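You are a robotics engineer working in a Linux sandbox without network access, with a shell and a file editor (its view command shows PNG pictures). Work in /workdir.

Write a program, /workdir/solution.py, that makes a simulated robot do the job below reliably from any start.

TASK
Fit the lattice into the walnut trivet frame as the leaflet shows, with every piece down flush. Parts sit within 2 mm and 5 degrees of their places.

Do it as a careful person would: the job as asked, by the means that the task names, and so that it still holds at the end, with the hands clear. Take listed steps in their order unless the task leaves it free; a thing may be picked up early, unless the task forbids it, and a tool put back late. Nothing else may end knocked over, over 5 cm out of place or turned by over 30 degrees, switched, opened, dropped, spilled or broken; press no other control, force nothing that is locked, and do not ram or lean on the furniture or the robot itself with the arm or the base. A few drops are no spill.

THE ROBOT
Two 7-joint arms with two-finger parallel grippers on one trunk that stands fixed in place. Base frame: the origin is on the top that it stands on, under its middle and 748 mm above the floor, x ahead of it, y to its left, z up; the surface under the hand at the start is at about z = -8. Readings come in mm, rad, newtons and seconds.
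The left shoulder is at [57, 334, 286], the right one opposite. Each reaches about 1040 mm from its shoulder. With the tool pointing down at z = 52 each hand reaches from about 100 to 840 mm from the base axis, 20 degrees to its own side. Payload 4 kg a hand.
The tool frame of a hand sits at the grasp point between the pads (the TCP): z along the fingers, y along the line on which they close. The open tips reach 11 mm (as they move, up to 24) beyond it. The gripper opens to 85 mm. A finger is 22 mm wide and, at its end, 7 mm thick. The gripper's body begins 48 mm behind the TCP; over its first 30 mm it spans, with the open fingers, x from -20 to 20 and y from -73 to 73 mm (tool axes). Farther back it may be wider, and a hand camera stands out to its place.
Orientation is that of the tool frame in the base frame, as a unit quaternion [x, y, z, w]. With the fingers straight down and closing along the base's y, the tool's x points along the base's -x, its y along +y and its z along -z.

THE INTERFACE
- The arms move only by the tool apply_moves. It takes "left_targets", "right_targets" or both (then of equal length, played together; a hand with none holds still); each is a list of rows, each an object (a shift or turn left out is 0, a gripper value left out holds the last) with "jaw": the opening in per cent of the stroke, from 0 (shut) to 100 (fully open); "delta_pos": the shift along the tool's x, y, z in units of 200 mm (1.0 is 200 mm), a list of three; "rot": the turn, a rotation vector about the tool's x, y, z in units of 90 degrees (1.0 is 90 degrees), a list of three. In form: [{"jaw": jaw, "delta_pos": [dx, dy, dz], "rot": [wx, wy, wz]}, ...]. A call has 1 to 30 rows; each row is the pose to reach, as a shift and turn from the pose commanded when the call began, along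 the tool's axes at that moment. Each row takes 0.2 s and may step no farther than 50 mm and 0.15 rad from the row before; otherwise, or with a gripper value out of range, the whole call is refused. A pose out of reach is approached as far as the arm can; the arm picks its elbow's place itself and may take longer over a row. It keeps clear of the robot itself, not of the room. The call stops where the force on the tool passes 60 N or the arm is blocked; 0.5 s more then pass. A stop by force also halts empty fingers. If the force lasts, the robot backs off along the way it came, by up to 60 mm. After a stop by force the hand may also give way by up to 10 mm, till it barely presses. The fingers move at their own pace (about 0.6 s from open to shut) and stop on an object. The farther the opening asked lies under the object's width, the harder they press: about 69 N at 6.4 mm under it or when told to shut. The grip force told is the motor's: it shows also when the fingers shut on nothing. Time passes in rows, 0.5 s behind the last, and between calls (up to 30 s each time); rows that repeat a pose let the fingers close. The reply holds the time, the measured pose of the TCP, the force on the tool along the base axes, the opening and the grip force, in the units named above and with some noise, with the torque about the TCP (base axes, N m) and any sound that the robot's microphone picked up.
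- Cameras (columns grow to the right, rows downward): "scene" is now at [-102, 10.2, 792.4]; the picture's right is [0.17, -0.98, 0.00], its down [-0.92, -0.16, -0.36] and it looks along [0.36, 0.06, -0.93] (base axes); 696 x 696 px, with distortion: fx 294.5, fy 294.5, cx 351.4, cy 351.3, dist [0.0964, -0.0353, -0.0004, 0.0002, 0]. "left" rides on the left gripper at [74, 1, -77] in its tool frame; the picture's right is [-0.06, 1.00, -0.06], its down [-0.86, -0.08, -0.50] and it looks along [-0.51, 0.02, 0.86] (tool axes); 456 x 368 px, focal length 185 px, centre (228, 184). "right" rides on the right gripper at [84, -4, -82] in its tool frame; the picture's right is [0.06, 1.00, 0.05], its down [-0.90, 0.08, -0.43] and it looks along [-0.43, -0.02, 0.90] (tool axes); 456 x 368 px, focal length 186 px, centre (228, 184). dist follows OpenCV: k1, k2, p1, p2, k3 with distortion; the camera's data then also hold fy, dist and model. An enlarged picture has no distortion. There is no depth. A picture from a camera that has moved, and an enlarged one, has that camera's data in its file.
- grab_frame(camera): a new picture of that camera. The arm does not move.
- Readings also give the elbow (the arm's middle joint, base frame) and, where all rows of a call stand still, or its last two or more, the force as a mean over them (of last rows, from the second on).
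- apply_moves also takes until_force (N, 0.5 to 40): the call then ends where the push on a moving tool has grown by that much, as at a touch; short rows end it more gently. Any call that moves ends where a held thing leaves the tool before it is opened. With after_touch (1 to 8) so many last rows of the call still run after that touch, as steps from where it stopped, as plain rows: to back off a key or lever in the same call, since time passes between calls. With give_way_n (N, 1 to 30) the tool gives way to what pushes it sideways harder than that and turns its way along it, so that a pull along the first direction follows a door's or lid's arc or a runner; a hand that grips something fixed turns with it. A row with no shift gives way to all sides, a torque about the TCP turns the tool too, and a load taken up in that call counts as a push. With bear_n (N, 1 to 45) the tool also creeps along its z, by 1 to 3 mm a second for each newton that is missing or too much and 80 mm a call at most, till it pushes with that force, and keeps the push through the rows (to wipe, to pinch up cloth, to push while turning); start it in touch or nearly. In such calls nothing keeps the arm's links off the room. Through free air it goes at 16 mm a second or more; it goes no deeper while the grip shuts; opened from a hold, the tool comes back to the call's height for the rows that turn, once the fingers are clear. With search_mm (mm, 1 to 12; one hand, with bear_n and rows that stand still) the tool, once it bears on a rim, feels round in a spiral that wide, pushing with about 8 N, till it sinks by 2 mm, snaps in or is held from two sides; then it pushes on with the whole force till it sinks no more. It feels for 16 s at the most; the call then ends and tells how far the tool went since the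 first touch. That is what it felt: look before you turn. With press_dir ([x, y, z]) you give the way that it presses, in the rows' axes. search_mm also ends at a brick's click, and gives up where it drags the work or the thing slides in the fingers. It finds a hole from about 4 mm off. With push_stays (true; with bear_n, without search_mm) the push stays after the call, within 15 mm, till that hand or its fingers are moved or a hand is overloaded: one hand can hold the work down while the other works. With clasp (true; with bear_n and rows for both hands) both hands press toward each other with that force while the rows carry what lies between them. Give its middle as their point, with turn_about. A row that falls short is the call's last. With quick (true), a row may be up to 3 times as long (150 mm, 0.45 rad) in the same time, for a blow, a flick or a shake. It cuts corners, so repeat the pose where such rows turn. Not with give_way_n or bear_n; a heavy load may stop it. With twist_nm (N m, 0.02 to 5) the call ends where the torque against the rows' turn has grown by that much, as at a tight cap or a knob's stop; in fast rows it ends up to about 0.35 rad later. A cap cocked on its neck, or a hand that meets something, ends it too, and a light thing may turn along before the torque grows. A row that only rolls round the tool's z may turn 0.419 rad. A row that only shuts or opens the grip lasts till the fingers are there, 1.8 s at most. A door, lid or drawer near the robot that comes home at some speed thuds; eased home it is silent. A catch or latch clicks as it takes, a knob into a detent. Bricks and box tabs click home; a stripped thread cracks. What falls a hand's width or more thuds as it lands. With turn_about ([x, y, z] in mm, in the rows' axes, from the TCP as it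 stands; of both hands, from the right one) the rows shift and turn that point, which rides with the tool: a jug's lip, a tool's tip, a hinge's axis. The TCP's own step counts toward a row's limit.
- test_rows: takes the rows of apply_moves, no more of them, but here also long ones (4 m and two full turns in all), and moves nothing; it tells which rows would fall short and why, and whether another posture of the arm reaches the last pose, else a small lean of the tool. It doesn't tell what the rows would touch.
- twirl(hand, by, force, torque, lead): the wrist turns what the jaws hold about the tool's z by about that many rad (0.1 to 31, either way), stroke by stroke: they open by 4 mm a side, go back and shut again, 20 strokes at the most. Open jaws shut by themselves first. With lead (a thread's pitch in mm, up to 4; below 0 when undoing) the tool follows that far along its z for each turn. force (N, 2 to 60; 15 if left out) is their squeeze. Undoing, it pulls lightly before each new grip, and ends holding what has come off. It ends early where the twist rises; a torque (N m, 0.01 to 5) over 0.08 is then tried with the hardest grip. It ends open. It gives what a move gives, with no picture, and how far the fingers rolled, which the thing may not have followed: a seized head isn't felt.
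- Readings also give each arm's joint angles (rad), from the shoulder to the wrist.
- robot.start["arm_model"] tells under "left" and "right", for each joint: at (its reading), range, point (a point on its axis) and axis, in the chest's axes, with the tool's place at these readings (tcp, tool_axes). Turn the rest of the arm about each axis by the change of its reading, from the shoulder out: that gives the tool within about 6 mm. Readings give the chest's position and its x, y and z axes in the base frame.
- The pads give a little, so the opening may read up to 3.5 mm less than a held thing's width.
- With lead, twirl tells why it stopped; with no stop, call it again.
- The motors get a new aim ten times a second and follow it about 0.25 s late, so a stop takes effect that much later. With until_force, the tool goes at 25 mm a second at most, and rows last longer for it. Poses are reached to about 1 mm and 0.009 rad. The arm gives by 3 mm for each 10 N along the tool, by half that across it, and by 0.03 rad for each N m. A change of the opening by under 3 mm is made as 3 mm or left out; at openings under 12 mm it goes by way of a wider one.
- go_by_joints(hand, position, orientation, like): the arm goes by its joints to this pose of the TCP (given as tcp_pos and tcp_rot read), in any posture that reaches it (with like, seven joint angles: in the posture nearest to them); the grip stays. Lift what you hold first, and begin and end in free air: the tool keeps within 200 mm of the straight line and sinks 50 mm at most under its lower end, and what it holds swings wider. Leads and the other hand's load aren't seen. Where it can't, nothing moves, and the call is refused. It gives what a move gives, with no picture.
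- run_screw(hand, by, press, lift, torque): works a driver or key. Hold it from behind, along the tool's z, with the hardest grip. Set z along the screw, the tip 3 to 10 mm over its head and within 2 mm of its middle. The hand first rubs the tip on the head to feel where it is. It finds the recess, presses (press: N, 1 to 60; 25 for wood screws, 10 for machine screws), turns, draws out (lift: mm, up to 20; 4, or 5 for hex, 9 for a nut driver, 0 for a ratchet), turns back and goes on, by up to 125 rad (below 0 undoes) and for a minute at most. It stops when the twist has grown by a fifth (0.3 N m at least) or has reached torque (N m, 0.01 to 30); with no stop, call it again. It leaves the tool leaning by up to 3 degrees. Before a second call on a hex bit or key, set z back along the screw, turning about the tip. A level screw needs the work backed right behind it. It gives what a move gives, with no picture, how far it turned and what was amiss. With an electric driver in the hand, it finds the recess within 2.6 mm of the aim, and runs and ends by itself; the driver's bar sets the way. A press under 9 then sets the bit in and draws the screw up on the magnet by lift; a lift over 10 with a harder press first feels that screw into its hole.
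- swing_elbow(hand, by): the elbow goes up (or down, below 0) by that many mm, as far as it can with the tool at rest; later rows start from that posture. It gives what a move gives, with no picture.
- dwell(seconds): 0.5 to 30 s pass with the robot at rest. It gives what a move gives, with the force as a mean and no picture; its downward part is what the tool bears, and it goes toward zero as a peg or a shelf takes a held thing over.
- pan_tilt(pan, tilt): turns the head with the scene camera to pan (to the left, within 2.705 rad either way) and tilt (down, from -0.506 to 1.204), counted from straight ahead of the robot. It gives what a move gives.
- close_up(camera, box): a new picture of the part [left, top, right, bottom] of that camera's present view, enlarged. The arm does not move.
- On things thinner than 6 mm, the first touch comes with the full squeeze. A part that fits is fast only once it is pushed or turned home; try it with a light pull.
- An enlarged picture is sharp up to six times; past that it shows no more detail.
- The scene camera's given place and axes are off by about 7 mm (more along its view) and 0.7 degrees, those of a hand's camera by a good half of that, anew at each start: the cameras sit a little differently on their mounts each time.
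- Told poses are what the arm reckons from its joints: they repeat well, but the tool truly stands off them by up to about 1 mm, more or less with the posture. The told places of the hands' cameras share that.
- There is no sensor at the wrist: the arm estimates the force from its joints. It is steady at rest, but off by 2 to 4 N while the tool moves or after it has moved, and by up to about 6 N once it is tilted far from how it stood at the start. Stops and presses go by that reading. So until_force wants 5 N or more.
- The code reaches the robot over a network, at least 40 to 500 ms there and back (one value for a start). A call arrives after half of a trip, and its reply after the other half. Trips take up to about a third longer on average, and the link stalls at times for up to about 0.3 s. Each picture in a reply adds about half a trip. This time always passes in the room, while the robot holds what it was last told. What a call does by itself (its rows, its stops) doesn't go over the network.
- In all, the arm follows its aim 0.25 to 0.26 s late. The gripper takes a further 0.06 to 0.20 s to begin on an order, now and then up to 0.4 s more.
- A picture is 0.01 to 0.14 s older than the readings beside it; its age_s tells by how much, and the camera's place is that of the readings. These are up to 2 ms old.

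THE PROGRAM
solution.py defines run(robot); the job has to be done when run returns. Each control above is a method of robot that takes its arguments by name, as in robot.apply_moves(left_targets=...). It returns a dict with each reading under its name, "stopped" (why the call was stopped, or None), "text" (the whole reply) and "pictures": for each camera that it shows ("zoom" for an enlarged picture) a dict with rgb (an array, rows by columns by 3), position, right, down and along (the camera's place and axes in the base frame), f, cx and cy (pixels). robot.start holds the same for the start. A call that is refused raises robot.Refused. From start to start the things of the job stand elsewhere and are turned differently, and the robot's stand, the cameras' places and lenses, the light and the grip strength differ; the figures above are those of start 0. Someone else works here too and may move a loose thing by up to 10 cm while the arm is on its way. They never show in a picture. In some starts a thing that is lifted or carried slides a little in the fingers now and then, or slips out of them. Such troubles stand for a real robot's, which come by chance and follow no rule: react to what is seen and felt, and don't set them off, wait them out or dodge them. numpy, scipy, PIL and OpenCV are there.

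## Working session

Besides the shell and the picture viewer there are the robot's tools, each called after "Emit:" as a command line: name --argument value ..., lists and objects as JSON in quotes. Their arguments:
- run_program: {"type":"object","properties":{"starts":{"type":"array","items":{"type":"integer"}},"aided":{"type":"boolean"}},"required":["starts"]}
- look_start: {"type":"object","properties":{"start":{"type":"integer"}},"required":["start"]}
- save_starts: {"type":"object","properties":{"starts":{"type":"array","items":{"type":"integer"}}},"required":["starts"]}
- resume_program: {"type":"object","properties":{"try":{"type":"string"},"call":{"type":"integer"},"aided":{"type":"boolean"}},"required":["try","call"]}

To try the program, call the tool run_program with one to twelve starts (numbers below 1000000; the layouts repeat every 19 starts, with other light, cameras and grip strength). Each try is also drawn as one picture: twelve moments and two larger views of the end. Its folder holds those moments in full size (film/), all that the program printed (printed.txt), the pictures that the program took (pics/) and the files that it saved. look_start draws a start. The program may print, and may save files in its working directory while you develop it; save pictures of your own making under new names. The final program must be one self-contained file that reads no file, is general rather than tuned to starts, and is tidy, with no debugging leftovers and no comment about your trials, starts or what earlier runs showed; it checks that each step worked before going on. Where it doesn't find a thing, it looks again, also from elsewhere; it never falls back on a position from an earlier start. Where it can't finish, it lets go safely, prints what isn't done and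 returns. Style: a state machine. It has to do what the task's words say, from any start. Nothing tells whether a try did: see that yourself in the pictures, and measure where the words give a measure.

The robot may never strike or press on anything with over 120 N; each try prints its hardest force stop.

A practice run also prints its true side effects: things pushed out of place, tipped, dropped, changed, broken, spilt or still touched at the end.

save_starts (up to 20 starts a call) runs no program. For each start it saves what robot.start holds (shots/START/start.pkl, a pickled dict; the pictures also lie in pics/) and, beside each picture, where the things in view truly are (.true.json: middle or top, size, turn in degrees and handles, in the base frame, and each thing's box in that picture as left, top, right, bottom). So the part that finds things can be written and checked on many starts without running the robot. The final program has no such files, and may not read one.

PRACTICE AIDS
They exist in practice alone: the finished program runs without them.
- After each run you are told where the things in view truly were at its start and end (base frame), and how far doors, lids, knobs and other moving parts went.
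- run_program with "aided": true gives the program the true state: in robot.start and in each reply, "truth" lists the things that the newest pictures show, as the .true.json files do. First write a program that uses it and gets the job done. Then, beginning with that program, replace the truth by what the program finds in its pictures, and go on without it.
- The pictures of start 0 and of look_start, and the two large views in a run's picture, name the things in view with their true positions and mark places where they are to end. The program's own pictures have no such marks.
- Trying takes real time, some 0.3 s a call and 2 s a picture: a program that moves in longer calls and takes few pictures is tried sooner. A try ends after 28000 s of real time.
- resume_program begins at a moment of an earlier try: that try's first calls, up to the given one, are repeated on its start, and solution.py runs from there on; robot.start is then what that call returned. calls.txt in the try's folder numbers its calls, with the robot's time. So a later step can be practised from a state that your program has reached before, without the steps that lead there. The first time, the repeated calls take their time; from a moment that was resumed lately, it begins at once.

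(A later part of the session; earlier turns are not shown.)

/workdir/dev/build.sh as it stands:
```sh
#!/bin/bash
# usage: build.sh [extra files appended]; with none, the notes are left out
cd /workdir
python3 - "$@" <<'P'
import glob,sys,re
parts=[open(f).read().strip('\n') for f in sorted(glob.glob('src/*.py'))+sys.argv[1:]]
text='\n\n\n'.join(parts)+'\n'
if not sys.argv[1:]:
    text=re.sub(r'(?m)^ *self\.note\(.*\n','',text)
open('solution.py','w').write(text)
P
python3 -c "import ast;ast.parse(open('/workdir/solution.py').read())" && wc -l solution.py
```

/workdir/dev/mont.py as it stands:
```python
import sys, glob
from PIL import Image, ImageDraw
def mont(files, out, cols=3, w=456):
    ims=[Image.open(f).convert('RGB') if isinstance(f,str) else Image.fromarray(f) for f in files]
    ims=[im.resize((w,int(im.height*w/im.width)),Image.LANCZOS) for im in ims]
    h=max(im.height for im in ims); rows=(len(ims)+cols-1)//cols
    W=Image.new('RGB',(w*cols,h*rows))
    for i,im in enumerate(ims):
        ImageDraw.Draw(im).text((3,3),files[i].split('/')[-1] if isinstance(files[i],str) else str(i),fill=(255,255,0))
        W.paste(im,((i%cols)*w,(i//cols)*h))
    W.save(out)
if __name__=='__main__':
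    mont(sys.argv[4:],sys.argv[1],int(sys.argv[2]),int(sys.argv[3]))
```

```bash
cd /workdir && grep -n -B10 -A24 '042 load' runs/032_start30076/o.txt | cut -c1-170; python3 dev/mont.py /tmp/m.png 1 1500 runs/032_start30076/n042_load.jpg runs/030_start30017/n086_load.jpg
```

```text
64-  036 press <0.1 -1.1 -1.4|0.2 0.0 -0.3> F [-1.  1.  2.] w 12.8
65-  037 press <-0.0 -0.2 -1.2|0.2 0.0 -0.3> F [1. 0. 2.] w 12.8
66-  038 frame [0.78 0.77] <-0.2 1.1 0.2|0.1 0.1 -0.1> F [ 0.  1. -0.] w 12.8
67-  039 seated 0.90 -0.10 <0.3 0.0 0.2|0.2 -0.1 -0.0> F [ 0.  1. -0.] w 12.8
68-CHOOSE t=426
69-  -> left upper strip left [411. 256.   9.] cost 0.1 off 0 lean -0 w 6 open 20
70-PICK t=426
71-  040 pre 0.95 <0.4 0.6 -0.2|-0.6 -0.0 0.1> F [-2.  0.  1.] w 19.9
72-  041 at <0.2 0.2 0.1|-0.2 -0.2 0.0> F [0. 1. 0.] w 19.9
73-INSPECT t=438
74:  042 load 0.19 110 0.77 <-4.2 0.4 -0.6|0.3 27.7 0.4> F [-1.  2. -1.] w 4.0
75-  !! Setback("the part isn't seen in the fingers") 
76-RECOVER t=438
77-INSPECT t=438
78-  043 load 0.18 110 5.38 <1.5 0.0 -0.3|0.0 25.1 -0.1> F [-1.  2. -1.] w 4.0
79-  !! Setback("the part isn't seen in the fingers") 
80-RECOVER t=438
81-INSPECT t=438
82-  044 load 0.19 110 0.56 <-2.6 0.2 -0.4|0.3 30.0 0.6> F [-1.  2. -1.] w 4.0
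83-  !! Setback("the part isn't seen in the fingers") 
84-RECOVER t=438
85-PUT_DOWN t=438
86-     go_by_joints ['stopped (left hand): the held thing left the tool; the commanded pose is now the measured one']
87-  !! Setback('the part slipped out of the fingers') 
88-RECOVER t=447
89-SURVEY t=449
90-  045 survey [0.75 0.77 0.85] 8 F [-2.  0. -1.] w 85.2
91-  046 more 8 F [-0.  0. -0.] w 85.2
92-  047 more 8 F [-1.  2. -2.] w 85.2
93-  048 more 8 F [-0.  3. -1.] w 85.2
94-  049 more 8 F [-1.  1.  0.] w 85.2
95-  parts s[363 261   8] s[446 251   3] c[ 124 -225   -1] c[ 340 -435   -1] r[ 374 -322    8] c[ 430 -200   -7] r[ 354 -150   -7] c[ 234 -403   -8]
96-  cpu 132
97-CHOOSE t=624
98-  -> left upper strip right [363. 261.   8.] cost 0.2 off 0 lean 0 w 6 open 20
```

```bash
cd /workdir && dev/build.sh && python3 dev/lint.py; grep -n -i -E 'note\(|open\(|pickle|truth|imwrite|sleep|start [0-9]|trial|TODO' solution.py; cat src/00_head.py src/16_seats.py src/30_survey.py
```

```text
2084 solution.py
def once __lt__
def once __bool__
def once stand_back
def once calibrate
def once survey
def once choose
def once inspect
def once hand_over
def once insert
def once recover
def once finish
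set()
{'_'}
[]
['# A light thing looks a little wider on a dark ground; such widening must not count as nearness.']
"""Fits the lattice into the walnut trivet frame, in the order that the leaflet shows."""

import collections
import enum
import functools
import heapq
import itertools
from dataclasses import dataclass, field, replace

import cv2
import numpy as np
from scipy import ndimage
from scipy.spatial import ConvexHull
from scipy.spatial.transform import Rotation

HANDS = ("left", "right")
OTHER = {"left": "right", "right": "left"}
SIDE = {"left": 1.0, "right": -1.0}
EX, EY, EZ = np.eye(3)


# ---------------------------------------------------------------- poses (4 x 4 matrices, mm)

def rot(vector):
    return Rotation.from_rotvec(vector).as_matrix()


def rotvec(matrix):
    return Rotation.from_matrix(matrix[..., :3, :3]).as_rotvec()


def pose(position=(0.0, 0.0, 0.0), axes=None):
    out = np.eye(4)
    out[:3, 3] = position
    if axes is not None:
        out[:3, :3] = axes
    return out


def turn(vector):
    return pose(axes=rot(vector))


def inv(a):
    return pose(-a[:3, :3].T @ a[:3, 3], a[:3, :3].T)


def apply(a, points):
    return np.asarray(points) @ a[:3, :3].T + a[:3, 3]


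def unit(v):
    return v / np.maximum(np.linalg.norm(v, axis=-1, keepdims=True), 1e-9)


def heading(a):
    return np.arctan2(a[1, 0], a[0, 0])


def gap(a, b):
    """Distance (mm) and angle (degrees) between two poses."""
    return np.linalg.norm(a[:3, 3] - b[:3, 3]), np.degrees(np.linalg.norm(rotvec(inv(a) @ b)))


FINGERS_DOWN = turn(np.pi * EY)


def tool_down(position, yaw):
    return pose(position) @ turn(yaw * EZ) @ FINGERS_DOWN
# ---------------------------------------------------------------- what the leaflet shows

@dataclass(eq=False)
class Seat:
    """A part's place in the frame's axes, and the part once it is known to be down in it."""
    name: str
    kind: str
    pose: np.ndarray
    part: Body = None

    def poses(self, frame_pose):
        rolls = (0.0, np.pi) if self.kind == "cherry" else (0.0,)
        return [frame_pose @ self.pose @ turn(yaw * EZ) @ turn(roll * EX) for yaw in (0.0, np.pi) for roll in rolls]

    def nearest(self, frame_pose, part_pose):
        return min(self.poses(frame_pose), key=lambda option: gap(option, part_pose)[1])

    def has_entered(self, frame_pose, part):
        target = self.nearest(frame_pose, part.pose)
        along, across, up = np.abs(apply(inv(target), part.centre))
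        return part.kind == self.kind and gap(target, part.pose)[1] < 14 and along < 3 and across < 2.5 and up < 15


def leaflet_steps(kit):
    """The seats in the leaflet's order."""
    def seat(name, kind, x, y, degrees, notch_down=False):
        place = np.array([x * Kit.PITCH, y * Kit.PITCH, -Kit.HEIGHT / 2]) * kit.scale
        return Seat(name, kind, pose(place) @ turn(np.radians(degrees) * EZ) @ turn(notch_down * np.pi * EX))

    rows, columns = (("far", 1), ("near", -1)), (("left", -1), ("right", 1))
    return [*(seat(f"{row} lower strip", "strip", 0, y / 2, 0) for row, y in rows),
            *(seat(f"{column} upper strip", "strip", x / 2, 0, 90, True) for column, x in columns),
            seat("lower red brace", "red", 0, 0, 45), seat("upper red brace", "red", 0, 0, -45, True),
            *(seat(f"{row} {column} corner brace", "cherry", x, y, -45 * x * y)
              for row, y in rows for column, x in columns)]
# ---------------------------------------------------------------- what lies on the table

@dataclass(eq=False)
class Table:
    """The table's top. Its y axis points to the long side at which the leaflet stands, before a wall."""
    pose: np.ndarray
    half: np.ndarray

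    def spots(self, along, across):
        return apply(self.pose, block(along, across, (0,)) * (*self.half, 1))

    def holds(self, points, margin=110.0):
        return (np.abs(apply(inv(self.pose), points)[..., :2]) < self.half - margin).all(-1)

    def elbow_room(self, points):
        """How far the points are from where the room's walls and furniture may begin."""
        x, y, _ = apply(inv(self.pose), points).T
        wall = max(self.half[1], apply(inv(self.pose), ARM_FEET.corners(20))[:, 1].max())
        return np.min([self.half[0] + 200 - np.abs(x), wall - y, self.half[1] + 350 + y], axis=0)


class Tints:
    """A coarse copy of a view in terms of redness, yellowness and lightness, and what lies behind each pixel."""

    TABLE, HOLDER, JIG, FRAME, HIDDEN = range(5)

    def __init__(self, view, jig, table):
        k = min(1.0, np.linalg.norm(jig.centre - view.pose[:3, 3]) / view.f / 1.2)
        rgb = cv2.resize(view.rgb, None, fx=k, fy=k, interpolation=cv2.INTER_AREA)
        self.view = replace(view, rgb=rgb, f=view.f * k, centre=(view.centre + 0.5) * k - 0.5)
        r, g, b = np.log(cv2.GaussianBlur(np.float32(rgb), (0, 0), 0.7) + 4).transpose(2, 0, 1)
        self.values = np.stack([r - g, g - b, r])
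        self.label([(jig, self.JIG)])
        rows, columns = np.mgrid[:rgb.shape[0]:4, :rgb.shape[1]:4]
        spots = self.view.on_level(np.stack([columns, rows], -1), 0.0)
        near = (self.labels[::4, ::4] == self.TABLE) & table.holds(spots, 50)
        samples = self.values[:, ::4, ::4][:, near] if near.any() else self.values.reshape(3, -1)
        self.table = np.median(samples[:, samples[0] <= np.percentile(samples[0], 60)], axis=1)
        self.green = self.values[0] < 0.55 * self.table[0]

    def label(self, bodies):
        self.labels = np.zeros(self.values.shape[1:], np.uint8)
        for body, label in [*bodies, *((blocker, self.HIDDEN) for blocker in self.view.blockers)]:
            body.paint(self.view, self.labels, label)
        self.labels = cv2.dilate(self.labels, np.ones((3, 3), np.uint8))

    def relative_to(self, label, default):
        chosen = self.labels == label
        usual = np.median(self.values[:, chosen], axis=1) if chosen.sum() > 300 else np.float32(default)
        return self.values - usual[:, None, None]

    def vote(self, mask):
        """1 where the mask holds, -1 where it doesn't, 0 where the table can't be seen."""
        return np.where(self.labels == self.TABLE, np.where(mask, 1, -1), 0).astype(np.float32)

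    def dark_grey(self):
        red, yellow, light = self.values
        return ~self.green & (red + yellow < 0.3) & (light < self.table[2] + 0.3)

    def wood(self):
        """Evidence (-1 to 1) that a pixel shows a loose part."""
        red, yellow, _ = self.relative_to(self.HOLDER, (0.02, 0.04, 0))
        light = self.values[2] - self.table[2]
        warm = np.exp(light) * (1 - np.exp(-red - yellow)) > 0.2
        evidence = np.where(~self.green & (red > -0.07) & (warm | (light > 0.45)), 1, -1).astype(np.float32)
        for label, against in ((self.JIG, -0.3), (self.FRAME, -0.8)):
            red, yellow, light = self.relative_to(label, (0.15, 0.25, 4.7))
            odd = np.sqrt((red / 0.04) ** 2 + (yellow / 0.07) ** 2 + (np.maximum(light, 0) / 0.17) ** 2)
            foreign = ((odd > 3) & (light > -0.3) & ~self.green) | (red > 0.3)
            foreign = cv2.morphologyEx(np.uint8(foreign), cv2.MORPH_OPEN, np.ones((3, 3), np.uint8)) > 0
            chosen = self.labels == label
            evidence[chosen] = np.where(foreign, 0.8, np.where(odd < 2, against, 0))[chosen]
        evidence[self.labels == self.HIDDEN] = 0
        return evidence


def leaflet_shape(width):
    """A leaning board; its origin is the middle of its lower edge."""
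    return Shape([np.concatenate([block(0.5, (0, 0.458), (0,)), block(0.5, (0.365, 0.375), (0.632,))]) * width], 12.0)


def notch_evidence(fit):
    """Above zero where the pictures show the part's notches on the side that the fit has them, else below."""
    part, total = fit.body, 0.0
    length, thick, height = part.shape.half
    middles = np.array({"strip": (1, -1), "red": (0,), "cherry": ()}[part.kind]) * length * Kit.PITCH / 2 / Kit.STRIP
    for view, middle, side, flank in itertools.product(fit.views, middles, (1, -1), (0, 1, -1)):
        across = ((flank * thick,), side * height * np.r_[0.4, 0.55, 0.7]) if flank else ((-1, 0, 1), (side * height,))
        points, eye = apply(part.pose, block(middle + np.linspace(-9, 9, 25), *across)), view.pose[:3, 3]
        facing = unit(eye - part.centre) @ part.pose[:3, :3] @ (flank * EY if flank else side * EZ)
        pixels, depth = view.project(points)
        if facing > 0.1 and view.shows(pixels).all() \
                and not any(other.hides(points, eye).any() for other in (*fit.others, *view.blockers)):
            colours = cv2.remap(view.rgb, np.float32(pixels).reshape(-1, 3, 2), None, cv2.INTER_LINEAR)
            line = np.log(colours.mean(1) + 12)
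            wood, inner = np.sort([line[:4].mean(0), line[-4:].mean(0)], axis=0), line[6:-6]
            contrast = np.linalg.norm(inner - inner.clip(*wood), axis=1).max()
            total += side * np.interp(contrast, (0.07, 0.22, 0.55), (-1, 0, 1)) * min(facing * view.f / depth[0], 1.5)
    return total


def end_support(fit):
    """How well the pictures bear out a part, with its ends and notches counting as much as its long edges."""
    if not fit.outlines:
        return 0.0
    support, across, outer = (np.concatenate(column) for column in zip(
        *((outline.support(), np.abs(outline.tangents[:, 0]) < 0.9, outline.outer) for outline in fit.outlines)))
    weights = np.where(outer, 1.0, 0.3)
    ends, sides = (support[group] @ weights[group] / (weights[group].sum() + 0.3) for group in (across, ~across))
    return float(np.sqrt(ends * sides))


PART_DOUBT = spread(5, (8, 5, 5))
SURE = 0.68


def fit_part(part, views, others, rolls=(0, 90), reach=4.0):
    """The best fit of a part near the given pose, whichever way it is rolled about its length."""
    def attempt(body, *reaches):
        return Fit(body, views, PART_DOUBT, others).align(reaches[0], 3).refine(*reaches[1:])

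    best = max((attempt(part.at(part.pose @ turn(np.radians(roll) * EX)), reach, 2.5, 1.5, 1.0) for roll in rolls),
               key=Fit.support)
    over = turn(np.pi * (notch_evidence(best) < 0) * EX)
    return Fit(part.at(best.body.pose @ over), views, PART_DOUBT, others).refine(1.5, 1.0, 0.7)


def kinds_of(things):
    return collections.Counter(thing.kind for thing in things)


def count_at(poses, part):
    return sum(gap(part.pose, other)[0] < 4 for other in poses)


class Scene:
    """What is known of the table and the things on it."""

    def __init__(self, kit, frame_pose, views):
        self.plan = self.table_area = self.leaflet = None
        self.holders, self.loose, self.unconfirmed = [], [], []
        self.table = Table(pose(0.6 * frame_pose[:3, 3]), np.array([400.0, 400.0]))
        self.set_frame(kit, frame_pose)
        self.find_fixtures(views)
        quarters = [frame_pose @ turn(k * np.pi / 2 * EZ) for k in range(4)]
        self.set_frame(kit, min(quarters, key=lambda option: gap(option, self.leaflet.pose)[1]))

    def set_frame(self, kit, frame_pose):
        self.kit, self.seats = kit, leaflet_steps(kit)
        self.jig, self.frame = Body(kit.jig, frame_pose, "jig"), Body(kit.frame, frame_pose, "frame")

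    @property
    def fitted(self):
        return [seat.part for seat in self.seats if seat.part]

    @property
    def table_z(self):
        return self.jig.centre[2] - self.kit.rim_height

    def fixtures(self):
        return [self.jig, *self.holders, ARM_FEET, self.leaflet]

    def things(self, without=None):
        return [thing for thing in (*self.fixtures(), *self.loose, *self.fitted) if thing is not without]

    def around(self, body, without=None):
        return [thing for thing in self.things(without or body)
                if thing.distance(body.centre) < body.shape.half.max() + 60]

    def votes(self, tints, images, height):
        return sum(self.plan.warp(t.view, image, self.table_z + height) for t, image in zip(tints, images))

    def label(self, tints, hidden=()):
        bodies = [(holder, Tints.HOLDER) for holder in self.holders]
        bodies += [(self.jig, Tints.JIG), (self.frame, Tints.FRAME)]
        for tint in tints:
            tint.label(bodies + [(body, Tints.HIDDEN) for body in (ARM_FEET, self.leaflet, *hidden)])
            tint.labels[self.plan.unwarp(tint.view, self.table_area, self.table_z) == 0] = Tints.HIDDEN

    def find_fixtures(self, views):
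        tints = [Tints(view, self.jig, self.table) for view in views]
        self.find_table(tints)
        self.find_leaflet(views, tints)
        self.find_holders(views, tints)

    def find_table(self, tints):
        """Lays a rectangle round the green top."""
        self.plan = Plan(SURROUNDINGS, 2.5)
        green = np.uint8(self.votes(tints, [t.vote(t.green) for t in tints], 0) > 0.5)
        green = cv2.morphologyEx(green, cv2.MORPH_OPEN, np.ones((9, 9), np.uint8))
        _, labels, stats, _ = cv2.connectedComponentsWithStats(cv2.dilate(green, np.ones((41, 41), np.uint8)))
        green[labels != 1 + stats[1:, cv2.CC_STAT_AREA].argmax()] = 0
        middle, size, degrees = cv2.minAreaRect(cv2.findNonZero(green))
        yaw, half = np.radians(degrees + 90 * (size[0] < size[1])), self.plan.grain * np.sort(size)[::-1] / 2
        self.table = Table(pose((*self.plan.place(*middle), self.table_z)) @ turn(yaw * EZ), half)
        self.plan = Plan(self.table.spots(1, 1), 2.5)
        self.table_area = np.uint8(self.table.holds(self.plan.cells(self.table_z), 10))

    def find_leaflet(self, views, tints):
        """Finds the side of the table that shows the most paper, and there the leaflet's lower edge."""
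        paper = [t.vote(~t.green & ~(t.dark_grey() & (t.values[0] < 0.12))) for t in tints]
        image = np.clip(self.votes(tints, paper, 0), -1, 1) * self.table_area
        broad = cv2.erode(np.uint8(image > 0.5), np.ones((21, 21), np.uint8)) > 0
        if apply(inv(self.table.pose), self.plan.cells(self.table_z)[broad])[:, 1].sum() < 0:
            self.table.pose = self.table.pose @ turn(np.pi * EZ)
        yaws, found = heading(self.table.pose) + np.radians(np.arange(-35, 36, 2.5)), []
        for width in range(370, 471, 15):
            def pattern(x, y):
                inside = (abs(x) < width / 2) & (y > 0)
                return np.where(inside, 1, -1) * (abs(x) < 255) * (abs(y) < 25)
            found.append((*self.plan.match(image, pattern, 262, yaws, cv2.TM_CCORR), width))
        _, place, yaw, width = max(found, key=lambda item: item[0])
        start = Body(leaflet_shape(width), pose((*place, self.table_z)) @ turn(yaw * EZ), "leaflet")
        fit = Fit(start, views, spread((10, 10, 1), (0.1, 0.1, 3)), scale_doubt=0.04).refine(10, 8, 5, 3, 2)
        self.leaflet = Body(leaflet_shape(width * fit.scale), fit.body.pose, "leaflet")

    def find_holders(self, views, tints):
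        self.holders = []
        doubt = spread((5, 5, 0.5), (0.1, 0.1, 3))
        shapes = list(self.kit.holders)
        while shapes:
            self.label(tints)
            image = np.clip(self.votes(tints, [t.vote(t.dark_grey()) for t in tints], 9), -1, 1)
            image[self.table_area == 0] = -1
            fits = []
            for shape in shapes:
                def pattern(x, y):
                    outside = np.maximum(abs(x) - shape.half[0], abs(y) - shape.half[1])
                    return np.where(outside < 0, 1, -1) * (outside < 12)
                _, place, yaw = self.plan.match(image, pattern, 175, np.radians(np.arange(0, 180, 3)), cv2.TM_CCORR)
                for extra in (0, np.pi / 2):
                    start = Body(shape, pose((*place, self.table_z)) @ turn((yaw + extra) * EZ), "holder")
                    fits.append(Fit(start, views, doubt, [self.jig]).align(8, 4).refine(3, 2, 1))
            best = max(fits, key=Fit.support)
            if best.support() < 0.3:
                break
            self.holders.append(best.body)
            shapes.remove(best.body.shape)

    def take_stock(self, views):
        """Checks the seats in their order and finds the loose parts; tells whether it is sure of every part."""
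        play = spread((2, 2, 0.3), (0.05, 0.05, 1))
        frame = Fit(self.frame, views, play, self.fitted, FIXED).refine(2.5, 1.5, 1.0).body
        entered, due = [], True
        for seat in self.seats:
            if seat.part or due:
                start = Body(self.kit.parts[seat.kind], frame.pose @ seat.pose, seat.kind)
                others = [part for part in {frame, *self.fitted, *entered} if part is not seat.part]
                fit = Fit(start, views, spread((1, 1, 3), (1, 3, 1)), others).refine(2.5, 1.5, 1.0)
                due = fit.support() > (0.45 if seat.part else 0.65)
                if not due or gap(start.pose, fit.body.pose)[0] > 2.0:
                    seat.part = None
                entered += [seat.part or fit.body] * due
        supports, parts = self.find_parts(views, entered), list(entered)
        for part in sorted(supports, key=supports.get, reverse=True):
            wanted = part.kind in kinds_of(self.seats) - kinds_of(parts) or supports[part] > 0.82
            distinct = all(other.distance(part.centre) > 1 for other in parts)
            if wanted and distinct and count_at(self.unconfirmed, part) < (3 if supports[part] > SURE else 1):
                parts.append(part)
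        self.loose = [part for part in parts if part not in self.fitted]
        return not kinds_of(self.seats) - kinds_of(part for part in parts if supports.get(part, 1.0) > SURE)

    def refit(self, part, views):
        """Fits a part again that should still rest where it was, with its notches on either side."""
        upright = np.abs(part.pose[2, :3])
        doubt = spread(3 - 2 * upright, 1 + 2 * upright)
        fit = Fit(part, views, doubt, self.around(part), [FIXED, spread(1, 0.08)]).align(4, 2).refine(2, 1)
        over = turn(np.pi * (notch_evidence(fit) < -1) * EX)
        return Fit(part.at(fit.body.pose @ over), fit.views, doubt, fit.others, FIXED).refine(1, 0.6)

    def strays(self):
        """The loose parts that lie in the way of the lattice."""
        inner = (Kit.INNER + 8) * self.kit.scale
        return [part for part in self.loose if not any(seat.has_entered(self.frame.pose, part) for seat in self.seats)
                and np.abs(apply(inv(self.frame.pose) @ part.pose, part.shape.points)[:, :2]).max(1).min() < inner]

    def find_parts(self, views, known):
        """What may be parts, apart from the known ones, and how well the views bear each out."""
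        tints = [Tints(view, self.jig, self.table) for view in views]
        self.label(tints, known)
        evidence = [tint.wood() for tint in tints]
        redness = [tint.relative_to(Tints.HOLDER, (0.02, 0, 0))[0] for tint in tints]
        heights = np.arange(3.0, 52.0, 6.0)
        unsearched, supports, best = self.table_area.copy(), {}, None
        for _ in range(45):
            if best is None:
                soft = [cv2.GaussianBlur(image, (0, 0), 1.6) for image in evidence]
                stack = np.array([self.votes(tints, soft, height) for height in heights])
                best = cv2.GaussianBlur(np.maximum(stack.max(0), 0), (0, 0), 2.0)
            _, score, _, cell = cv2.minMaxLoc(best * unsearched)
            if score < 0.3:
                break
            cv2.circle(unsearched, cell, 6, 0, -1)
            seed = np.append(self.plan.place(*cell), self.table_z + heights[stack[:, cell[1], cell[0]].argmax()])
            if fit := self.part_at(seed, views, tints, soft, redness, known):
                supports[fit.body] = end_support(fit)
                if supports[fit.body] > SURE:
                    known, best = [*known, fit.body], None
                    for tint, image in zip(tints, evidence):
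                        Body(Shape([fit.body.corners(1.5)]), np.eye(4)).paint(tint.view, image, -0.1)
        return supports

    def part_at(self, seed, views, tints, soft, redness, known):
        """Lays a bar of a part's length through the seed, then fits the part that has its colour."""
        def sample(images, points):
            return np.array([cv2.remap(image, np.float32(t.view.project(points)[0]), None, cv2.INTER_LINEAR)
                             for t, image in zip(tints, images)])

        def line(bars, half):
            yaw, pitch = bars[:, 3], bars[:, 4]
            along = np.stack([np.cos(yaw) * np.cos(pitch), np.sin(yaw) * np.cos(pitch), -np.sin(pitch)], 1)
            return bars[:, None, :3] + np.linspace(2 - half, half - 2, int(half / 2))[:, None] * along[:, None]

        def lay(half):
            bars = np.c_[seed + random.normal(0, (2, 2, 4), (2000, 3)), random.uniform(0, np.pi, 2000),
                         random.normal(0, 6 / half, 2000) * random.integers(0, 2, 2000)]
            bars[:, :3] = line(bars, half)[np.arange(2000), random.integers(0, int(half / 2), 2000)]
            for noise in (3.0, 2.0, 1.5, 1.0, 0.6, 0.0):
                points = line(bars, half)
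                score = sample(soft, points).sum(0).mean(1) - 0.5 * np.abs(bars[:, 4]) - 0.003 * bars[:, 2]
                score -= np.maximum(self.table_z + 2 - points[..., 2].min(1), 0)
                bars = np.tile(bars[np.argsort(-score)[:12]], (40, 1))
                bars[12:] += noise * random.normal(0, (1, 1, 1, 1.5 / half, 1.5 / half), (468, 5))
            return bars[:1]

        def colour(bar, half):
            points = line(bar, half)
            wood = sample(soft, points) > 0.4
            red = np.median(sample(redness, points)[wood]) if wood.any() else 0.0
            return ("strip", "cherry", "red")[int(red > 0.125) + int(red > 0.45)], wood.any(0).mean()

        random = np.random.default_rng(0)
        half = self.kit.parts["red"].half[0]
        kind, cover = colour(bar := lay(half), half)
        if kind == "strip":
            half = self.kit.parts[kind].half[0]
            cover = colour(bar := lay(half), half)[1]
        if cover < 0.3:
            return None
        x, y, z, yaw, pitch = bar[0]
        guess = Body(self.kit.parts[kind], pose((x, y, z)) @ turn(yaw * EZ) @ turn(pitch * EY), kind)
        others = [thing for thing in (*self.fixtures(), *known) if thing.distance(guess.centre) < half + 60]
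        fits = [fit_part(guess, views, others)]
        if fits[0].support() < 0.72:
            fits += [fit_part(guess, views, others, (-45, 0, 45, 90), 7.0), fit_part(fits[0].body, views, others)]
        fit = max(fits, key=Fit.support)
        core = apply(fit.body.pose, block(np.linspace(-0.9, 0.9, 9) * half, (0,), (-4, 0, 4)))
        buried = max((np.mean(thing.distance(core) < -0.3) for thing in others), default=0.0)
        sunk = fit.body.corners()[:, 2].min() < self.table_z - 5
        return fit if end_support(fit) > 0.5 and buried < 0.3 and not sunk else None
```

```bash
cd /workdir && cp solution.py keep/final_v3.py && md5sum solution.py
```

```text
0d11c8d77916e9f57075017f4fb72dae  solution.py
```

Emit:
run_program --starts '[70015,70016,70017,70018,70019,70020,70021,70022,70023,70024,70025,70026]' --aided false

```text
start 70015: the program ran to its end; ended at 894 s after 645 calls; force stops 0; side effects: none; picture: runs/037_start70015/film.png
truly, at the start (base frame, mm): long lattice strip middle [498.0, 164.0, 1.0], turned 94.0 degrees; long lattice strip middle [448.0, 364.0, 1.0], turned 110.0 degrees; long lattice strip middle [276.0, 293.0, 10.0], turned 99.0 degrees; long lattice strip middle [326.0, 301.0, 10.0], turned 99.0 degrees; cherry corner brace middle [212.0, -36.0, 1.0], turned 137.0 degrees; cherry corner brace middle [421.0, -142.0, 1.0], turned -3.0 degrees; cherry corner brace middle [231.0, -223.0, 1.0], turned -54.0 degrees; cherry corner brace middle [537.0, -317.0, 1.0], turned -175.0 degrees; red notched brace middle [237.0, -139.0, 10.0], turned -178.0 degrees; red notched brace middle [452.0, -323.0, 10.0], turned 102.0 degrees; walnut trivet frame middle [369.0, -5.0, 16.0], turned -83.0 degrees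; brace holder middle [388.0, -284.0, 0.0], turned -78.0 degrees; trivet leaflet middle [642.0, 6.0, 119.0], turned -81.0 degrees; strip holder middle [251.0, 289.0, 0.0], turned -81.0 degrees
truly, at the end (base frame, mm): long lattice strip middle [338.0, -8.0, 18.0], turned 96.0 degrees; long lattice strip middle [400.0, -2.0, 18.0], turned 96.0 degrees; long lattice strip middle [372.0, -36.0, 18.0], turned 6.0 degrees; long lattice strip middle [366.0, 26.0, 18.0], turned 6.0 degrees; cherry corner brace middle [424.0, 64.0, 18.0], turned -39.0 degrees; cherry corner brace middle [314.0, -74.0, 18.0], turned -39.0 degrees; cherry corner brace middle [438.0, -60.0, 18.0], turned 51.0 degrees; cherry corner brace middle [301.0, 50.0, 18.0], turned -129.0 degrees; red notched brace middle [369.0, -5.0, 18.0], turned -39.0 degrees; red notched brace middle [370.0, -5.0, 18.0], turned 51.0 degrees
The far lower strip is in.
The near lower strip is in.
The left upper strip is in.
The right upper strip is in.
The lower red brace is in.
The upper red brace is in.
The far left corner brace is in.
The far right corner brace is in.
The near left corner brace is in.
The near right corner brace is in.
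Done: every piece is in and down flush.

start 70016: the program ran to its end; ended at 549 s after 682 calls; force stops 0; side effects: none; picture: runs/037_start70016/film.png
truly, at the start (base frame, mm): long lattice strip middle [175.0, 26.0, 6.0], turned -70.0 degrees; long lattice strip middle [505.0, 283.0, 6.0], turned 79.0 degrees; long lattice strip middle [339.0, 316.0, 15.0], turned 110.0 degrees; long lattice strip middle [390.0, 335.0, 15.0], turned 110.0 degrees; cherry corner brace middle [192.0, -357.0, 6.0], turned -144.0 degrees; cherry corner brace middle [451.0, -219.0, 11.0], turned -138.0 degrees; cherry corner brace middle [120.0, -126.0, 6.0], turned 116.0 degrees; cherry corner brace middle [500.0, -355.0, 6.0], turned -170.0 degrees; red notched brace middle [192.0, -127.0, 6.0], turned -89.0 degrees; red notched brace middle [395.0, -356.0, 15.0], turned 88.0 degrees; trivet leaflet middle [664.0, 21.0, 136.0], turned -87.0 degrees; brace holder middle [338.0, -298.0, 4.0], turned -92.0 degrees; walnut trivet frame middle [358.0, -15.0, 21.0], turned -88.0 degrees
truly, at the end (base frame, mm): long lattice strip middle [325.0, -16.0, 24.0], turned -89.0 degrees; long lattice strip middle [391.0, -14.0, 24.0], turned 92.0 degrees; long lattice strip middle [359.0, -48.0, 24.0], turned 2.0 degrees; long lattice strip middle [357.0, 18.0, 24.0], turned 2.0 degrees; cherry corner brace middle [293.0, -83.0, 24.0], turned 137.0 degrees; cherry corner brace middle [427.0, -79.0, 24.0], turned -133.0 degrees; cherry corner brace middle [423.0, 54.0, 24.0], turned 136.0 degrees; cherry corner brace middle [290.0, 49.0, 24.0], turned -133.0 degrees; red notched brace middle [359.0, -15.0, 24.0], turned -43.0 degrees; red notched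 brace middle [359.0, -15.0, 24.0], turned 47.0 degrees
The far lower strip is in.
The near lower strip is in.
The left upper strip is in.
The right upper strip is in.
The lower red brace is in.
The upper red brace is in.
The far left corner brace is in.
The far right corner brace is in.
The near left corner brace is in.
The near right corner brace is in.
Done: every piece is in and down flush.

start 70017: the program ran to its end; ended at 583 s after 607 calls; force stops 0; side effects: none; picture: runs/037_start70017/film.png
truly, at the start (base frame, mm): long lattice strip middle [202.0, 387.0, 5.0], turned 33.0 degrees; long lattice strip middle [57.0, 155.0, 0.0], turned -108.0 degrees; long lattice strip middle [354.0, 324.0, 8.0], turned 81.0 degrees; long lattice strip middle [401.0, 317.0, 8.0], turned 81.0 degrees; cherry corner brace middle [126.0, 211.0, 0.0], turned -100.0 degrees; cherry corner brace middle [101.0, -195.0, 0.0], turned -119.0 degrees; cherry corner brace middle [339.0, -129.0, 5.0], turned 28.0 degrees; cherry corner brace middle [116.0, -21.0, 0.0], turned -13.0 degrees; red notched brace middle [342.0, -62.0, 0.0], turned 170.0 degrees; red notched brace middle [299.0, -242.0, 8.0], turned 91.0 degrees; trivet leaflet middle [534.0, -25.0, 114.0], turned -103.0 degrees; walnut trivet frame middle [277.0, 92.0, 13.0], turned -93.0 degrees; strip holder middle [331.0, 328.0, -2.0], turned -99.0 degrees; brace holder middle [247.0, -194.0, -2.0], turned -89.0 degrees
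truly, at the end (base frame, mm): 
The far lower strip is in.
The near lower strip is in.
The left upper strip is in.
The right upper strip is in.
The lower red brace is in.
The upper red brace is in.
The far left corner brace is in.
The far right corner brace is in.
The near left corner brace is in.
The near right corner brace is in.
Done: every piece is in and down flush.

start 70018: the program ran to its end; ended at 673 s after 647 calls; force stops 0; side effects: none; picture: runs/037_start70018/film.png
truly, at the start (base frame, mm): long lattice strip middle [471.0, 367.0, 2.0], turned 106.0 degrees; long lattice strip middle [189.0, 156.0, -4.0], turned 84.0 degrees; long lattice strip middle [344.0, 340.0, 12.0], turned 93.0 degrees; long lattice strip middle [395.0, 343.0, 12.0], turned 93.0 degrees; cherry corner brace middle [239.0, -62.0, 15.0], turned -165.0 degrees; cherry corner brace middle [492.0, -114.0, 2.0], turned -138.0 degrees; cherry corner brace middle [115.0, -170.0, 2.0], turned 86.0 degrees; cherry corner brace middle [236.0, -161.0, 2.0], turned 159.0 degrees; red notched brace middle [353.0, -128.0, 12.0], turned -165.0 degrees; red notched brace middle [436.0, -226.0, 12.0], turned 101.0 degrees; brace holder middle [371.0, -185.0, 1.0], turned -79.0 degrees; strip holder middle [318.0, 339.0, 1.0], turned -87.0 degrees; walnut trivet frame middle [354.0, 65.0, 17.0], turned -87.0 degrees; trivet leaflet middle [644.0, 86.0, 128.0], turned -89.0 degrees
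truly, at the end (base frame, mm): long lattice strip middle [385.0, 67.0, 20.0], turned 93.0 degrees; long lattice strip middle [322.0, 63.0, 20.0], turned 93.0 degrees; long lattice strip middle [355.0, 33.0, 20.0], turned 3.0 degrees; long lattice strip middle [352.0, 97.0, 20.0], turned 3.0 degrees; cherry corner brace middle [414.0, 132.0, 20.0], turned -42.0 degrees; cherry corner brace middle [287.0, 125.0, 20.0], turned -132.0 degrees; cherry corner brace middle [295.0, -2.0, 20.0], turned 138.0 degrees; cherry corner brace middle [421.0, 5.0, 20.0], turned -132.0 degrees; red notched brace middle [354.0, 65.0, 20.0], turned 138.0 degrees; red notched brace middle [353.0, 65.0, 20.0], turned 48.0 degrees; strip holder middle [318.0, 339.0, 1.0], turned -87.0 degrees
The far lower strip is in.
The near lower strip is in.
The left upper strip is in.
The right upper strip is in.
The lower red brace is in.
The upper red brace is in.
The far left corner brace is in.
The far right corner brace is in.
The near left corner brace is in.
The near right corner brace is in.
Done: every piece is in and down flush.

start 70019: the program ran to its end; ended at 916 s after 621 calls; force stops 0; side effects: none; picture: runs/037_start70019/film.png
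truly, at the start (base frame, mm): long lattice strip middle [215.0, 147.0, 3.0], turned -95.0 degrees; long lattice strip middle [333.0, 167.0, 12.0], turned 91.0 degrees; long lattice strip middle [382.0, 168.0, 12.0], turned 91.0 degrees; long lattice strip middle [430.0, 169.0, 12.0], turned 91.0 degrees; cherry corner brace middle [174.0, -362.0, 3.0], turned -100.0 degrees; cherry corner brace middle [499.0, -161.0, 15.0], turned 83.0 degrees; cherry corner brace middle [396.0, -249.0, 3.0], turned 153.0 degrees; cherry corner brace middle [270.0, -419.0, 3.0], turned 107.0 degrees; red notched brace middle [203.0, -168.0, 3.0], turned 39.0 degrees; red notched brace middle [463.0, -457.0, 12.0], turned 98.0 degrees; trivet leaflet middle [653.0, 16.0, 131.0], turned -77.0 degrees; walnut trivet frame middle [374.0, -83.0, 17.0], turned -86.0 degrees; strip holder middle [358.0, 167.0, 2.0], turned -89.0 degrees; brace holder middle [404.0, -414.0, 2.0], turned -82.0 degrees
truly, at the end (base frame, mm): 
The far lower strip is in.
The near lower strip is in.
The left upper strip is in.
The right upper strip is in.
The lower red brace is in.
The upper red brace is in.
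The far left corner brace is in.
The far right corner brace is in.
The near left corner brace is in.
The near right corner brace is in.
Done: every piece is in and down flush.

start 70020: the program ran to its end; ended at 765 s after 681 calls; force stops 0; side effects: none; picture: runs/037_start70020/film.png
truly, at the start (base frame, mm): long lattice strip middle [119.0, 148.0, 4.0], turned -20.0 degrees; long lattice strip middle [543.0, 173.0, 4.0], turned 103.0 degrees; long lattice strip middle [270.0, 274.0, 14.0], turned 99.0 degrees; long lattice strip middle [321.0, 282.0, 14.0], turned 99.0 degrees; cherry corner brace middle [248.0, -355.0, 13.0], turned -162.0 degrees; cherry corner brace middle [226.0, -57.0, 4.0], turned -70.0 degrees; cherry corner brace middle [326.0, -430.0, -2.0], turned -155.0 degrees; cherry corner brace middle [172.0, -128.0, -2.0], turned 96.0 degrees; red notched brace middle [513.0, -341.0, 4.0], turned -38.0 degrees; red notched brace middle [392.0, -350.0, 14.0], turned 90.0 degrees; trivet leaflet middle [677.0, -152.0, 125.0], turned -92.0 degrees; walnut trivet frame middle [375.0, -24.0, 19.0], turned -90.0 degrees; brace holder middle [335.0, -296.0, 3.0], turned -90.0 degrees
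truly, at the end (base frame, mm): long lattice strip middle [343.0, -23.0, 22.0], turned -90.0 degrees; long lattice strip middle [407.0, -24.0, 22.0], turned 90.0 degrees; long lattice strip middle [375.0, 8.0, 22.0], turned 0.0 degrees; long lattice strip middle [375.0, -55.0, 22.0], turned 0.0 degrees; cherry corner brace middle [439.0, 40.0, 22.0], turned 135.0 degrees; cherry corner brace middle [438.0, -88.0, 22.0], turned -135.0 degrees; cherry corner brace middle [310.0, -87.0, 22.0], turned 135.0 degrees; cherry corner brace middle [311.0, 41.0, 22.0], turned -135.0 degrees; red notched brace middle [375.0, -23.0, 22.0], turned -45.0 degrees; red notched brace middle [375.0, -23.0, 22.0], turned -136.0 degrees
The far lower strip is in.
The near lower strip is in.
The left upper strip is in.
The right upper strip is in.
The lower red brace is in.
The upper red brace is in.
The far left corner brace is in.
The far right corner brace is in.
The near left corner brace is in.
The near right corner brace is in.
Done: every piece is in and down flush.

start 70021: the program ran to its end; ended at 972 s after 771 calls; force stops 0; side effects: none; picture: runs/037_start70021/film.png
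truly, at the start (base frame, mm): 
truly, at the end (base frame, mm): long lattice strip middle [349.0, 132.0, 27.0], turned 86.0 degrees; long lattice strip middle [416.0, 128.0, 27.0], turned 86.0 degrees; long lattice strip middle [384.0, 163.0, 27.0], turned -4.0 degrees; long lattice strip middle [380.0, 97.0, 27.0], turned -4.0 degrees; cherry corner brace middle [312.0, 68.0, 27.0], turned -49.0 degrees; cherry corner brace middle [321.0, 201.0, 27.0], turned -138.0 degrees; cherry corner brace middle [445.0, 60.0, 27.0], turned 41.0 degrees; cherry corner brace middle [453.0, 192.0, 27.0], turned 131.0 degrees; red notched brace middle [383.0, 131.0, 27.0], turned -49.0 degrees; red notched brace middle [383.0, 130.0, 27.0], turned 41.0 degrees; strip holder middle [457.0, 423.0, 8.0], turned -119.0 degrees
The far lower strip is in.
The near lower strip is in.
The left upper strip is in.
The right upper strip is in.
The lower red brace is in.
The upper red brace is in.
The far left corner brace is in.
The far right corner brace is in.
The near left corner brace is in.
The near right corner brace is in.
Done: every piece is in and down flush.

start 70022: the program ran to its end; ended at 666 s after 662 calls; force stops 0; side effects: none; picture: runs/037_start70022/film.png
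truly, at the start (base frame, mm): long lattice strip middle [-1.0, 515.0, 3.0], turned -65.0 degrees; long lattice strip middle [401.0, 628.0, -4.0], turned 90.0 degrees; long lattice strip middle [300.0, 558.0, 12.0], turned 95.0 degrees; long lattice strip middle [352.0, 563.0, 12.0], turned 95.0 degrees; cherry corner brace middle [146.0, 43.0, 3.0], turned 128.0 degrees; cherry corner brace middle [501.0, -161.0, 3.0], turned -105.0 degrees; cherry corner brace middle [186.0, -45.0, 3.0], turned 67.0 degrees; cherry corner brace middle [63.0, -128.0, 3.0], turned 47.0 degrees; red notched brace middle [427.0, -105.0, 3.0], turned 97.0 degrees; red notched brace middle [357.0, -65.0, 12.0], turned 98.0 degrees; strip holder middle [274.0, 556.0, 1.0], turned -85.0 degrees; brace holder middle [292.0, -19.0, 1.0], turned -82.0 degrees; trivet leaflet middle [563.0, 304.0, 120.0], turned -90.0 degrees; walnut trivet frame middle [286.0, 243.0, 18.0], turned -85.0 degrees
truly, at the end (base frame, mm): long lattice strip middle [319.0, 247.0, 21.0], turned 95.0 degrees; long lattice strip middle [254.0, 241.0, 21.0], turned 95.0 degrees; long lattice strip middle [284.0, 276.0, 21.0], turned 5.0 degrees; long lattice strip middle [289.0, 211.0, 21.0], turned 5.0 degrees; cherry corner brace middle [216.0, 303.0, 21.0], turned 50.0 degrees; cherry corner brace middle [346.0, 315.0, 21.0], turned -40.0 degrees; cherry corner brace middle [358.0, 185.0, 21.0], turned 50.0 degrees; cherry corner brace middle [227.0, 173.0, 21.0], turned 140.0 degrees; red notched brace middle [286.0, 244.0, 21.0], turned 140.0 degrees; red notched brace middle [287.0, 244.0, 21.0], turned 50.0 degrees; strip holder middle [274.0, 556.0, 1.0], turned -85.0 degrees; trivet leaflet middle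 [563.0, 304.0, 120.0], turned -90.0 degrees
The far lower strip is in.
The near lower strip is in.
The left upper strip is in.
The right upper strip is in.
The lower red brace is in.
The upper red brace is in.
The far left corner brace is in.
The far right corner brace is in.
The near left corner brace is in.
The near right corner brace is in.
Done: every piece is in and down flush.

start 70023: the program ran to its end; ended at 930 s after 679 calls; force stops 0; side effects: none; picture: runs/037_start70023/film.png
truly, at the start (base frame, mm): long lattice strip middle [199.0, 254.0, 2.0], turned 130.0 degrees; long lattice strip middle [228.0, 164.0, 2.0], turned 176.0 degrees; long lattice strip middle [342.0, -198.0, 10.0], turned 85.0 degrees; long lattice strip middle [388.0, -202.0, 10.0], turned 85.0 degrees; cherry corner brace middle [431.0, -197.0, -4.0], turned 99.0 degrees; cherry corner brace middle [293.0, -367.0, 2.0], turned 140.0 degrees; cherry corner brace middle [498.0, -98.0, -4.0], turned 98.0 degrees; cherry corner brace middle [154.0, -230.0, 2.0], turned -93.0 degrees; red notched brace middle [496.0, -198.0, 2.0], turned 161.0 degrees; red notched brace middle [343.0, 350.0, 10.0], turned -93.0 degrees; walnut trivet frame middle [369.0, 18.0, 15.0], turned -95.0 degrees; brace holder middle [392.0, 299.0, 0.0], turned 87.0 degrees; strip holder middle [318.0, -197.0, 0.0], turned -95.0 degrees; trivet leaflet middle [676.0, -27.0, 126.0], turned -95.0 degrees
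truly, at the end (base frame, mm): 
The far lower strip is in.
The near lower strip is in.
The left upper strip is in.
The right upper strip is in.
The lower red brace is in.
The upper red brace is in.
The far left corner brace is in.
The far right corner brace is in.
The near left corner brace is in.
The near right corner brace is in.
Done: every piece is in and down flush.

start 70024: the program ran to its end; ended at 740 s after 696 calls; force stops 0; side effects: none; picture: runs/037_start70024/film.png
truly, at the start (base frame, mm): long lattice strip middle [350.0, 458.0, 7.0], turned -1.0 degrees; long lattice strip middle [701.0, 564.0, 0.0], turned -103.0 degrees; long lattice strip middle [670.0, 287.0, 17.0], turned 60.0 degrees; long lattice strip middle [716.0, 259.0, 17.0], turned 60.0 degrees; cherry corner brace middle [82.0, 150.0, 7.0], turned -139.0 degrees; cherry corner brace middle [268.0, 276.0, 7.0], turned 61.0 degrees; cherry corner brace middle [167.0, 113.0, 7.0], turned 33.0 degrees; cherry corner brace middle [147.0, -152.0, 17.0], turned -141.0 degrees; red notched brace middle [312.0, -100.0, 7.0], turned 105.0 degrees; red notched brace middle [105.0, -188.0, 17.0], turned 115.0 degrees; walnut trivet frame middle [385.0, 137.0, 23.0], turned -139.0 degrees; trivet leaflet middle [528.0, -163.0, 123.0], turned -141.0 degrees; brace holder middle [152.0, -71.0, 5.0], turned -140.0 degrees
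truly, at the end (base frame, mm): long lattice strip middle [407.0, 112.0, 25.0], turned -139.0 degrees; long lattice strip middle [363.0, 162.0, 25.0], turned -139.0 degrees; long lattice strip middle [360.0, 115.0, 25.0], turned -49.0 degrees; long lattice strip middle [411.0, 159.0, 25.0], turned 131.0 degrees; cherry corner brace middle [292.0, 144.0, 25.0], turned -94.0 degrees; cherry corner brace middle [379.0, 43.0, 25.0], turned -4.0 degrees; cherry corner brace middle [392.0, 231.0, 25.0], turned -4.0 degrees; cherry corner brace middle [479.0, 130.0, 25.0], turned -94.0 degrees; red notched brace middle [385.0, 137.0, 25.0], turned 86.0 degrees; red notched brace middle [385.0, 137.0, 25.0], turned -4.0 degrees
The far lower strip is in.
The near lower strip is in.
The left upper strip is in.
The right upper strip is in.
The lower red brace is in.
The upper red brace is in.
The far left corner brace is in.
The far right corner brace is in.
The near left corner brace is in.
The near right corner brace is in.
Done: every piece is in and down flush.

start 70025: the program ran to its end; ended at 640 s after 628 calls; force stops 0; side effects: none; picture: runs/037_start70025/film.png
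truly, at the start (base frame, mm): long lattice strip middle [766.0, 181.0, 0.0], turned -5.0 degrees; long lattice strip middle [690.0, -124.0, 0.0], turned -8.0 degrees; long lattice strip middle [791.0, 28.0, 9.0], turned 2.0 degrees; long lattice strip middle [793.0, -22.0, 9.0], turned 2.0 degrees; cherry corner brace middle [280.0, -112.0, 0.0], turned -105.0 degrees; cherry corner brace middle [348.0, -74.0, 0.0], turned 94.0 degrees; cherry corner brace middle [454.0, 191.0, 0.0], turned -155.0 degrees; cherry corner brace middle [124.0, -9.0, 0.0], turned -47.0 degrees; red notched brace middle [196.0, -198.0, 0.0], turned -65.0 degrees; red notched brace middle [223.0, -15.0, 9.0], turned 3.0 degrees; trivet leaflet middle [464.0, -294.0, 123.0], turned -174.0 degrees; walnut trivet frame middle [515.0, 30.0, 15.0], turned -174.0 degrees; brace holder middle [272.0, 42.0, -1.0], turned -177.0 degrees
truly, at the end (base frame, mm): 
The far lower strip is in.
The near lower strip is in.
The left upper strip is in.
The right upper strip is in.
The lower red brace is in.
The upper red brace is in.
The far left corner brace is in.
The far right corner brace is in.
The near left corner brace is in.
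The near right corner brace is in.
Done: every piece is in and down flush.

start 70026: the program ran to its end; ended at 774 s after 436 calls; force stops 0; side effects: none; picture: runs/037_start70026/film.png
truly, at the start (base frame, mm): long lattice strip middle [243.0, 368.0, 14.0], turned -34.0 degrees; long lattice strip middle [364.0, 322.0, 17.0], turned 97.0 degrees; long lattice strip middle [417.0, 328.0, 17.0], turned 97.0 degrees; long lattice strip middle [470.0, 334.0, 17.0], turned 97.0 degrees; cherry corner brace middle [286.0, -433.0, 8.0], turned 107.0 degrees; cherry corner brace middle [296.0, -298.0, 17.0], turned 24.0 degrees; cherry corner brace middle [314.0, -155.0, 19.0], turned -93.0 degrees; cherry corner brace middle [574.0, -294.0, 8.0], turned -119.0 degrees; red notched brace middle [561.0, -216.0, 8.0], turned 28.0 degrees; red notched brace middle [425.0, -320.0, 17.0], turned -75.0 degrees; trivet leaflet middle [651.0, 47.0, 122.0], turned -81.0 degrees; strip holder middle [391.0, 325.0, 6.0], turned -83.0 degrees; brace holder middle [354.0, -282.0, 6.0], turned -75.0 degrees; walnut trivet frame middle [347.0, 7.0, 23.0], turned -84.0 degrees
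truly, at the end (base frame, mm): long lattice strip middle [609.0, -435.0, 8.0], turned 51.0 degrees; long lattice strip middle [364.0, 322.0, 17.0], turned 97.0 degrees; long lattice strip middle [417.0, 328.0, 17.0], turned 97.0 degrees; long lattice strip middle [470.0, 334.0, 17.0], turned 97.0 degrees; cherry corner brace middle [286.0, -433.0, 8.0], turned 107.0 degrees; cherry corner brace middle [296.0, -298.0, 17.0], turned 24.0 degrees; cherry corner brace middle [314.0, -155.0, 19.0], turned -93.0 degrees; cherry corner brace middle [574.0, -294.0, 8.0], turned -119.0 degrees; red notched brace middle [561.0, -216.0, 8.0], turned 28.0 degrees; red notched brace middle [425.0, -320.0, 17.0], turned -75.0 degrees; strip holder middle [391.0, 325.0, 6.0], turned -83.0 degrees
HAND_OVER: the right arm has no clear way
HAND_OVER: the other hand didn't get hold of the part
HAND_OVER: the right arm has no clear way
No part for the far lower strip can be found.
Not done: far lower strip, near lower strip, left upper strip, right upper strip, lower red brace, upper red brace, far left corner brace, far right corner brace, near left corner brace, near right corner brace.
```

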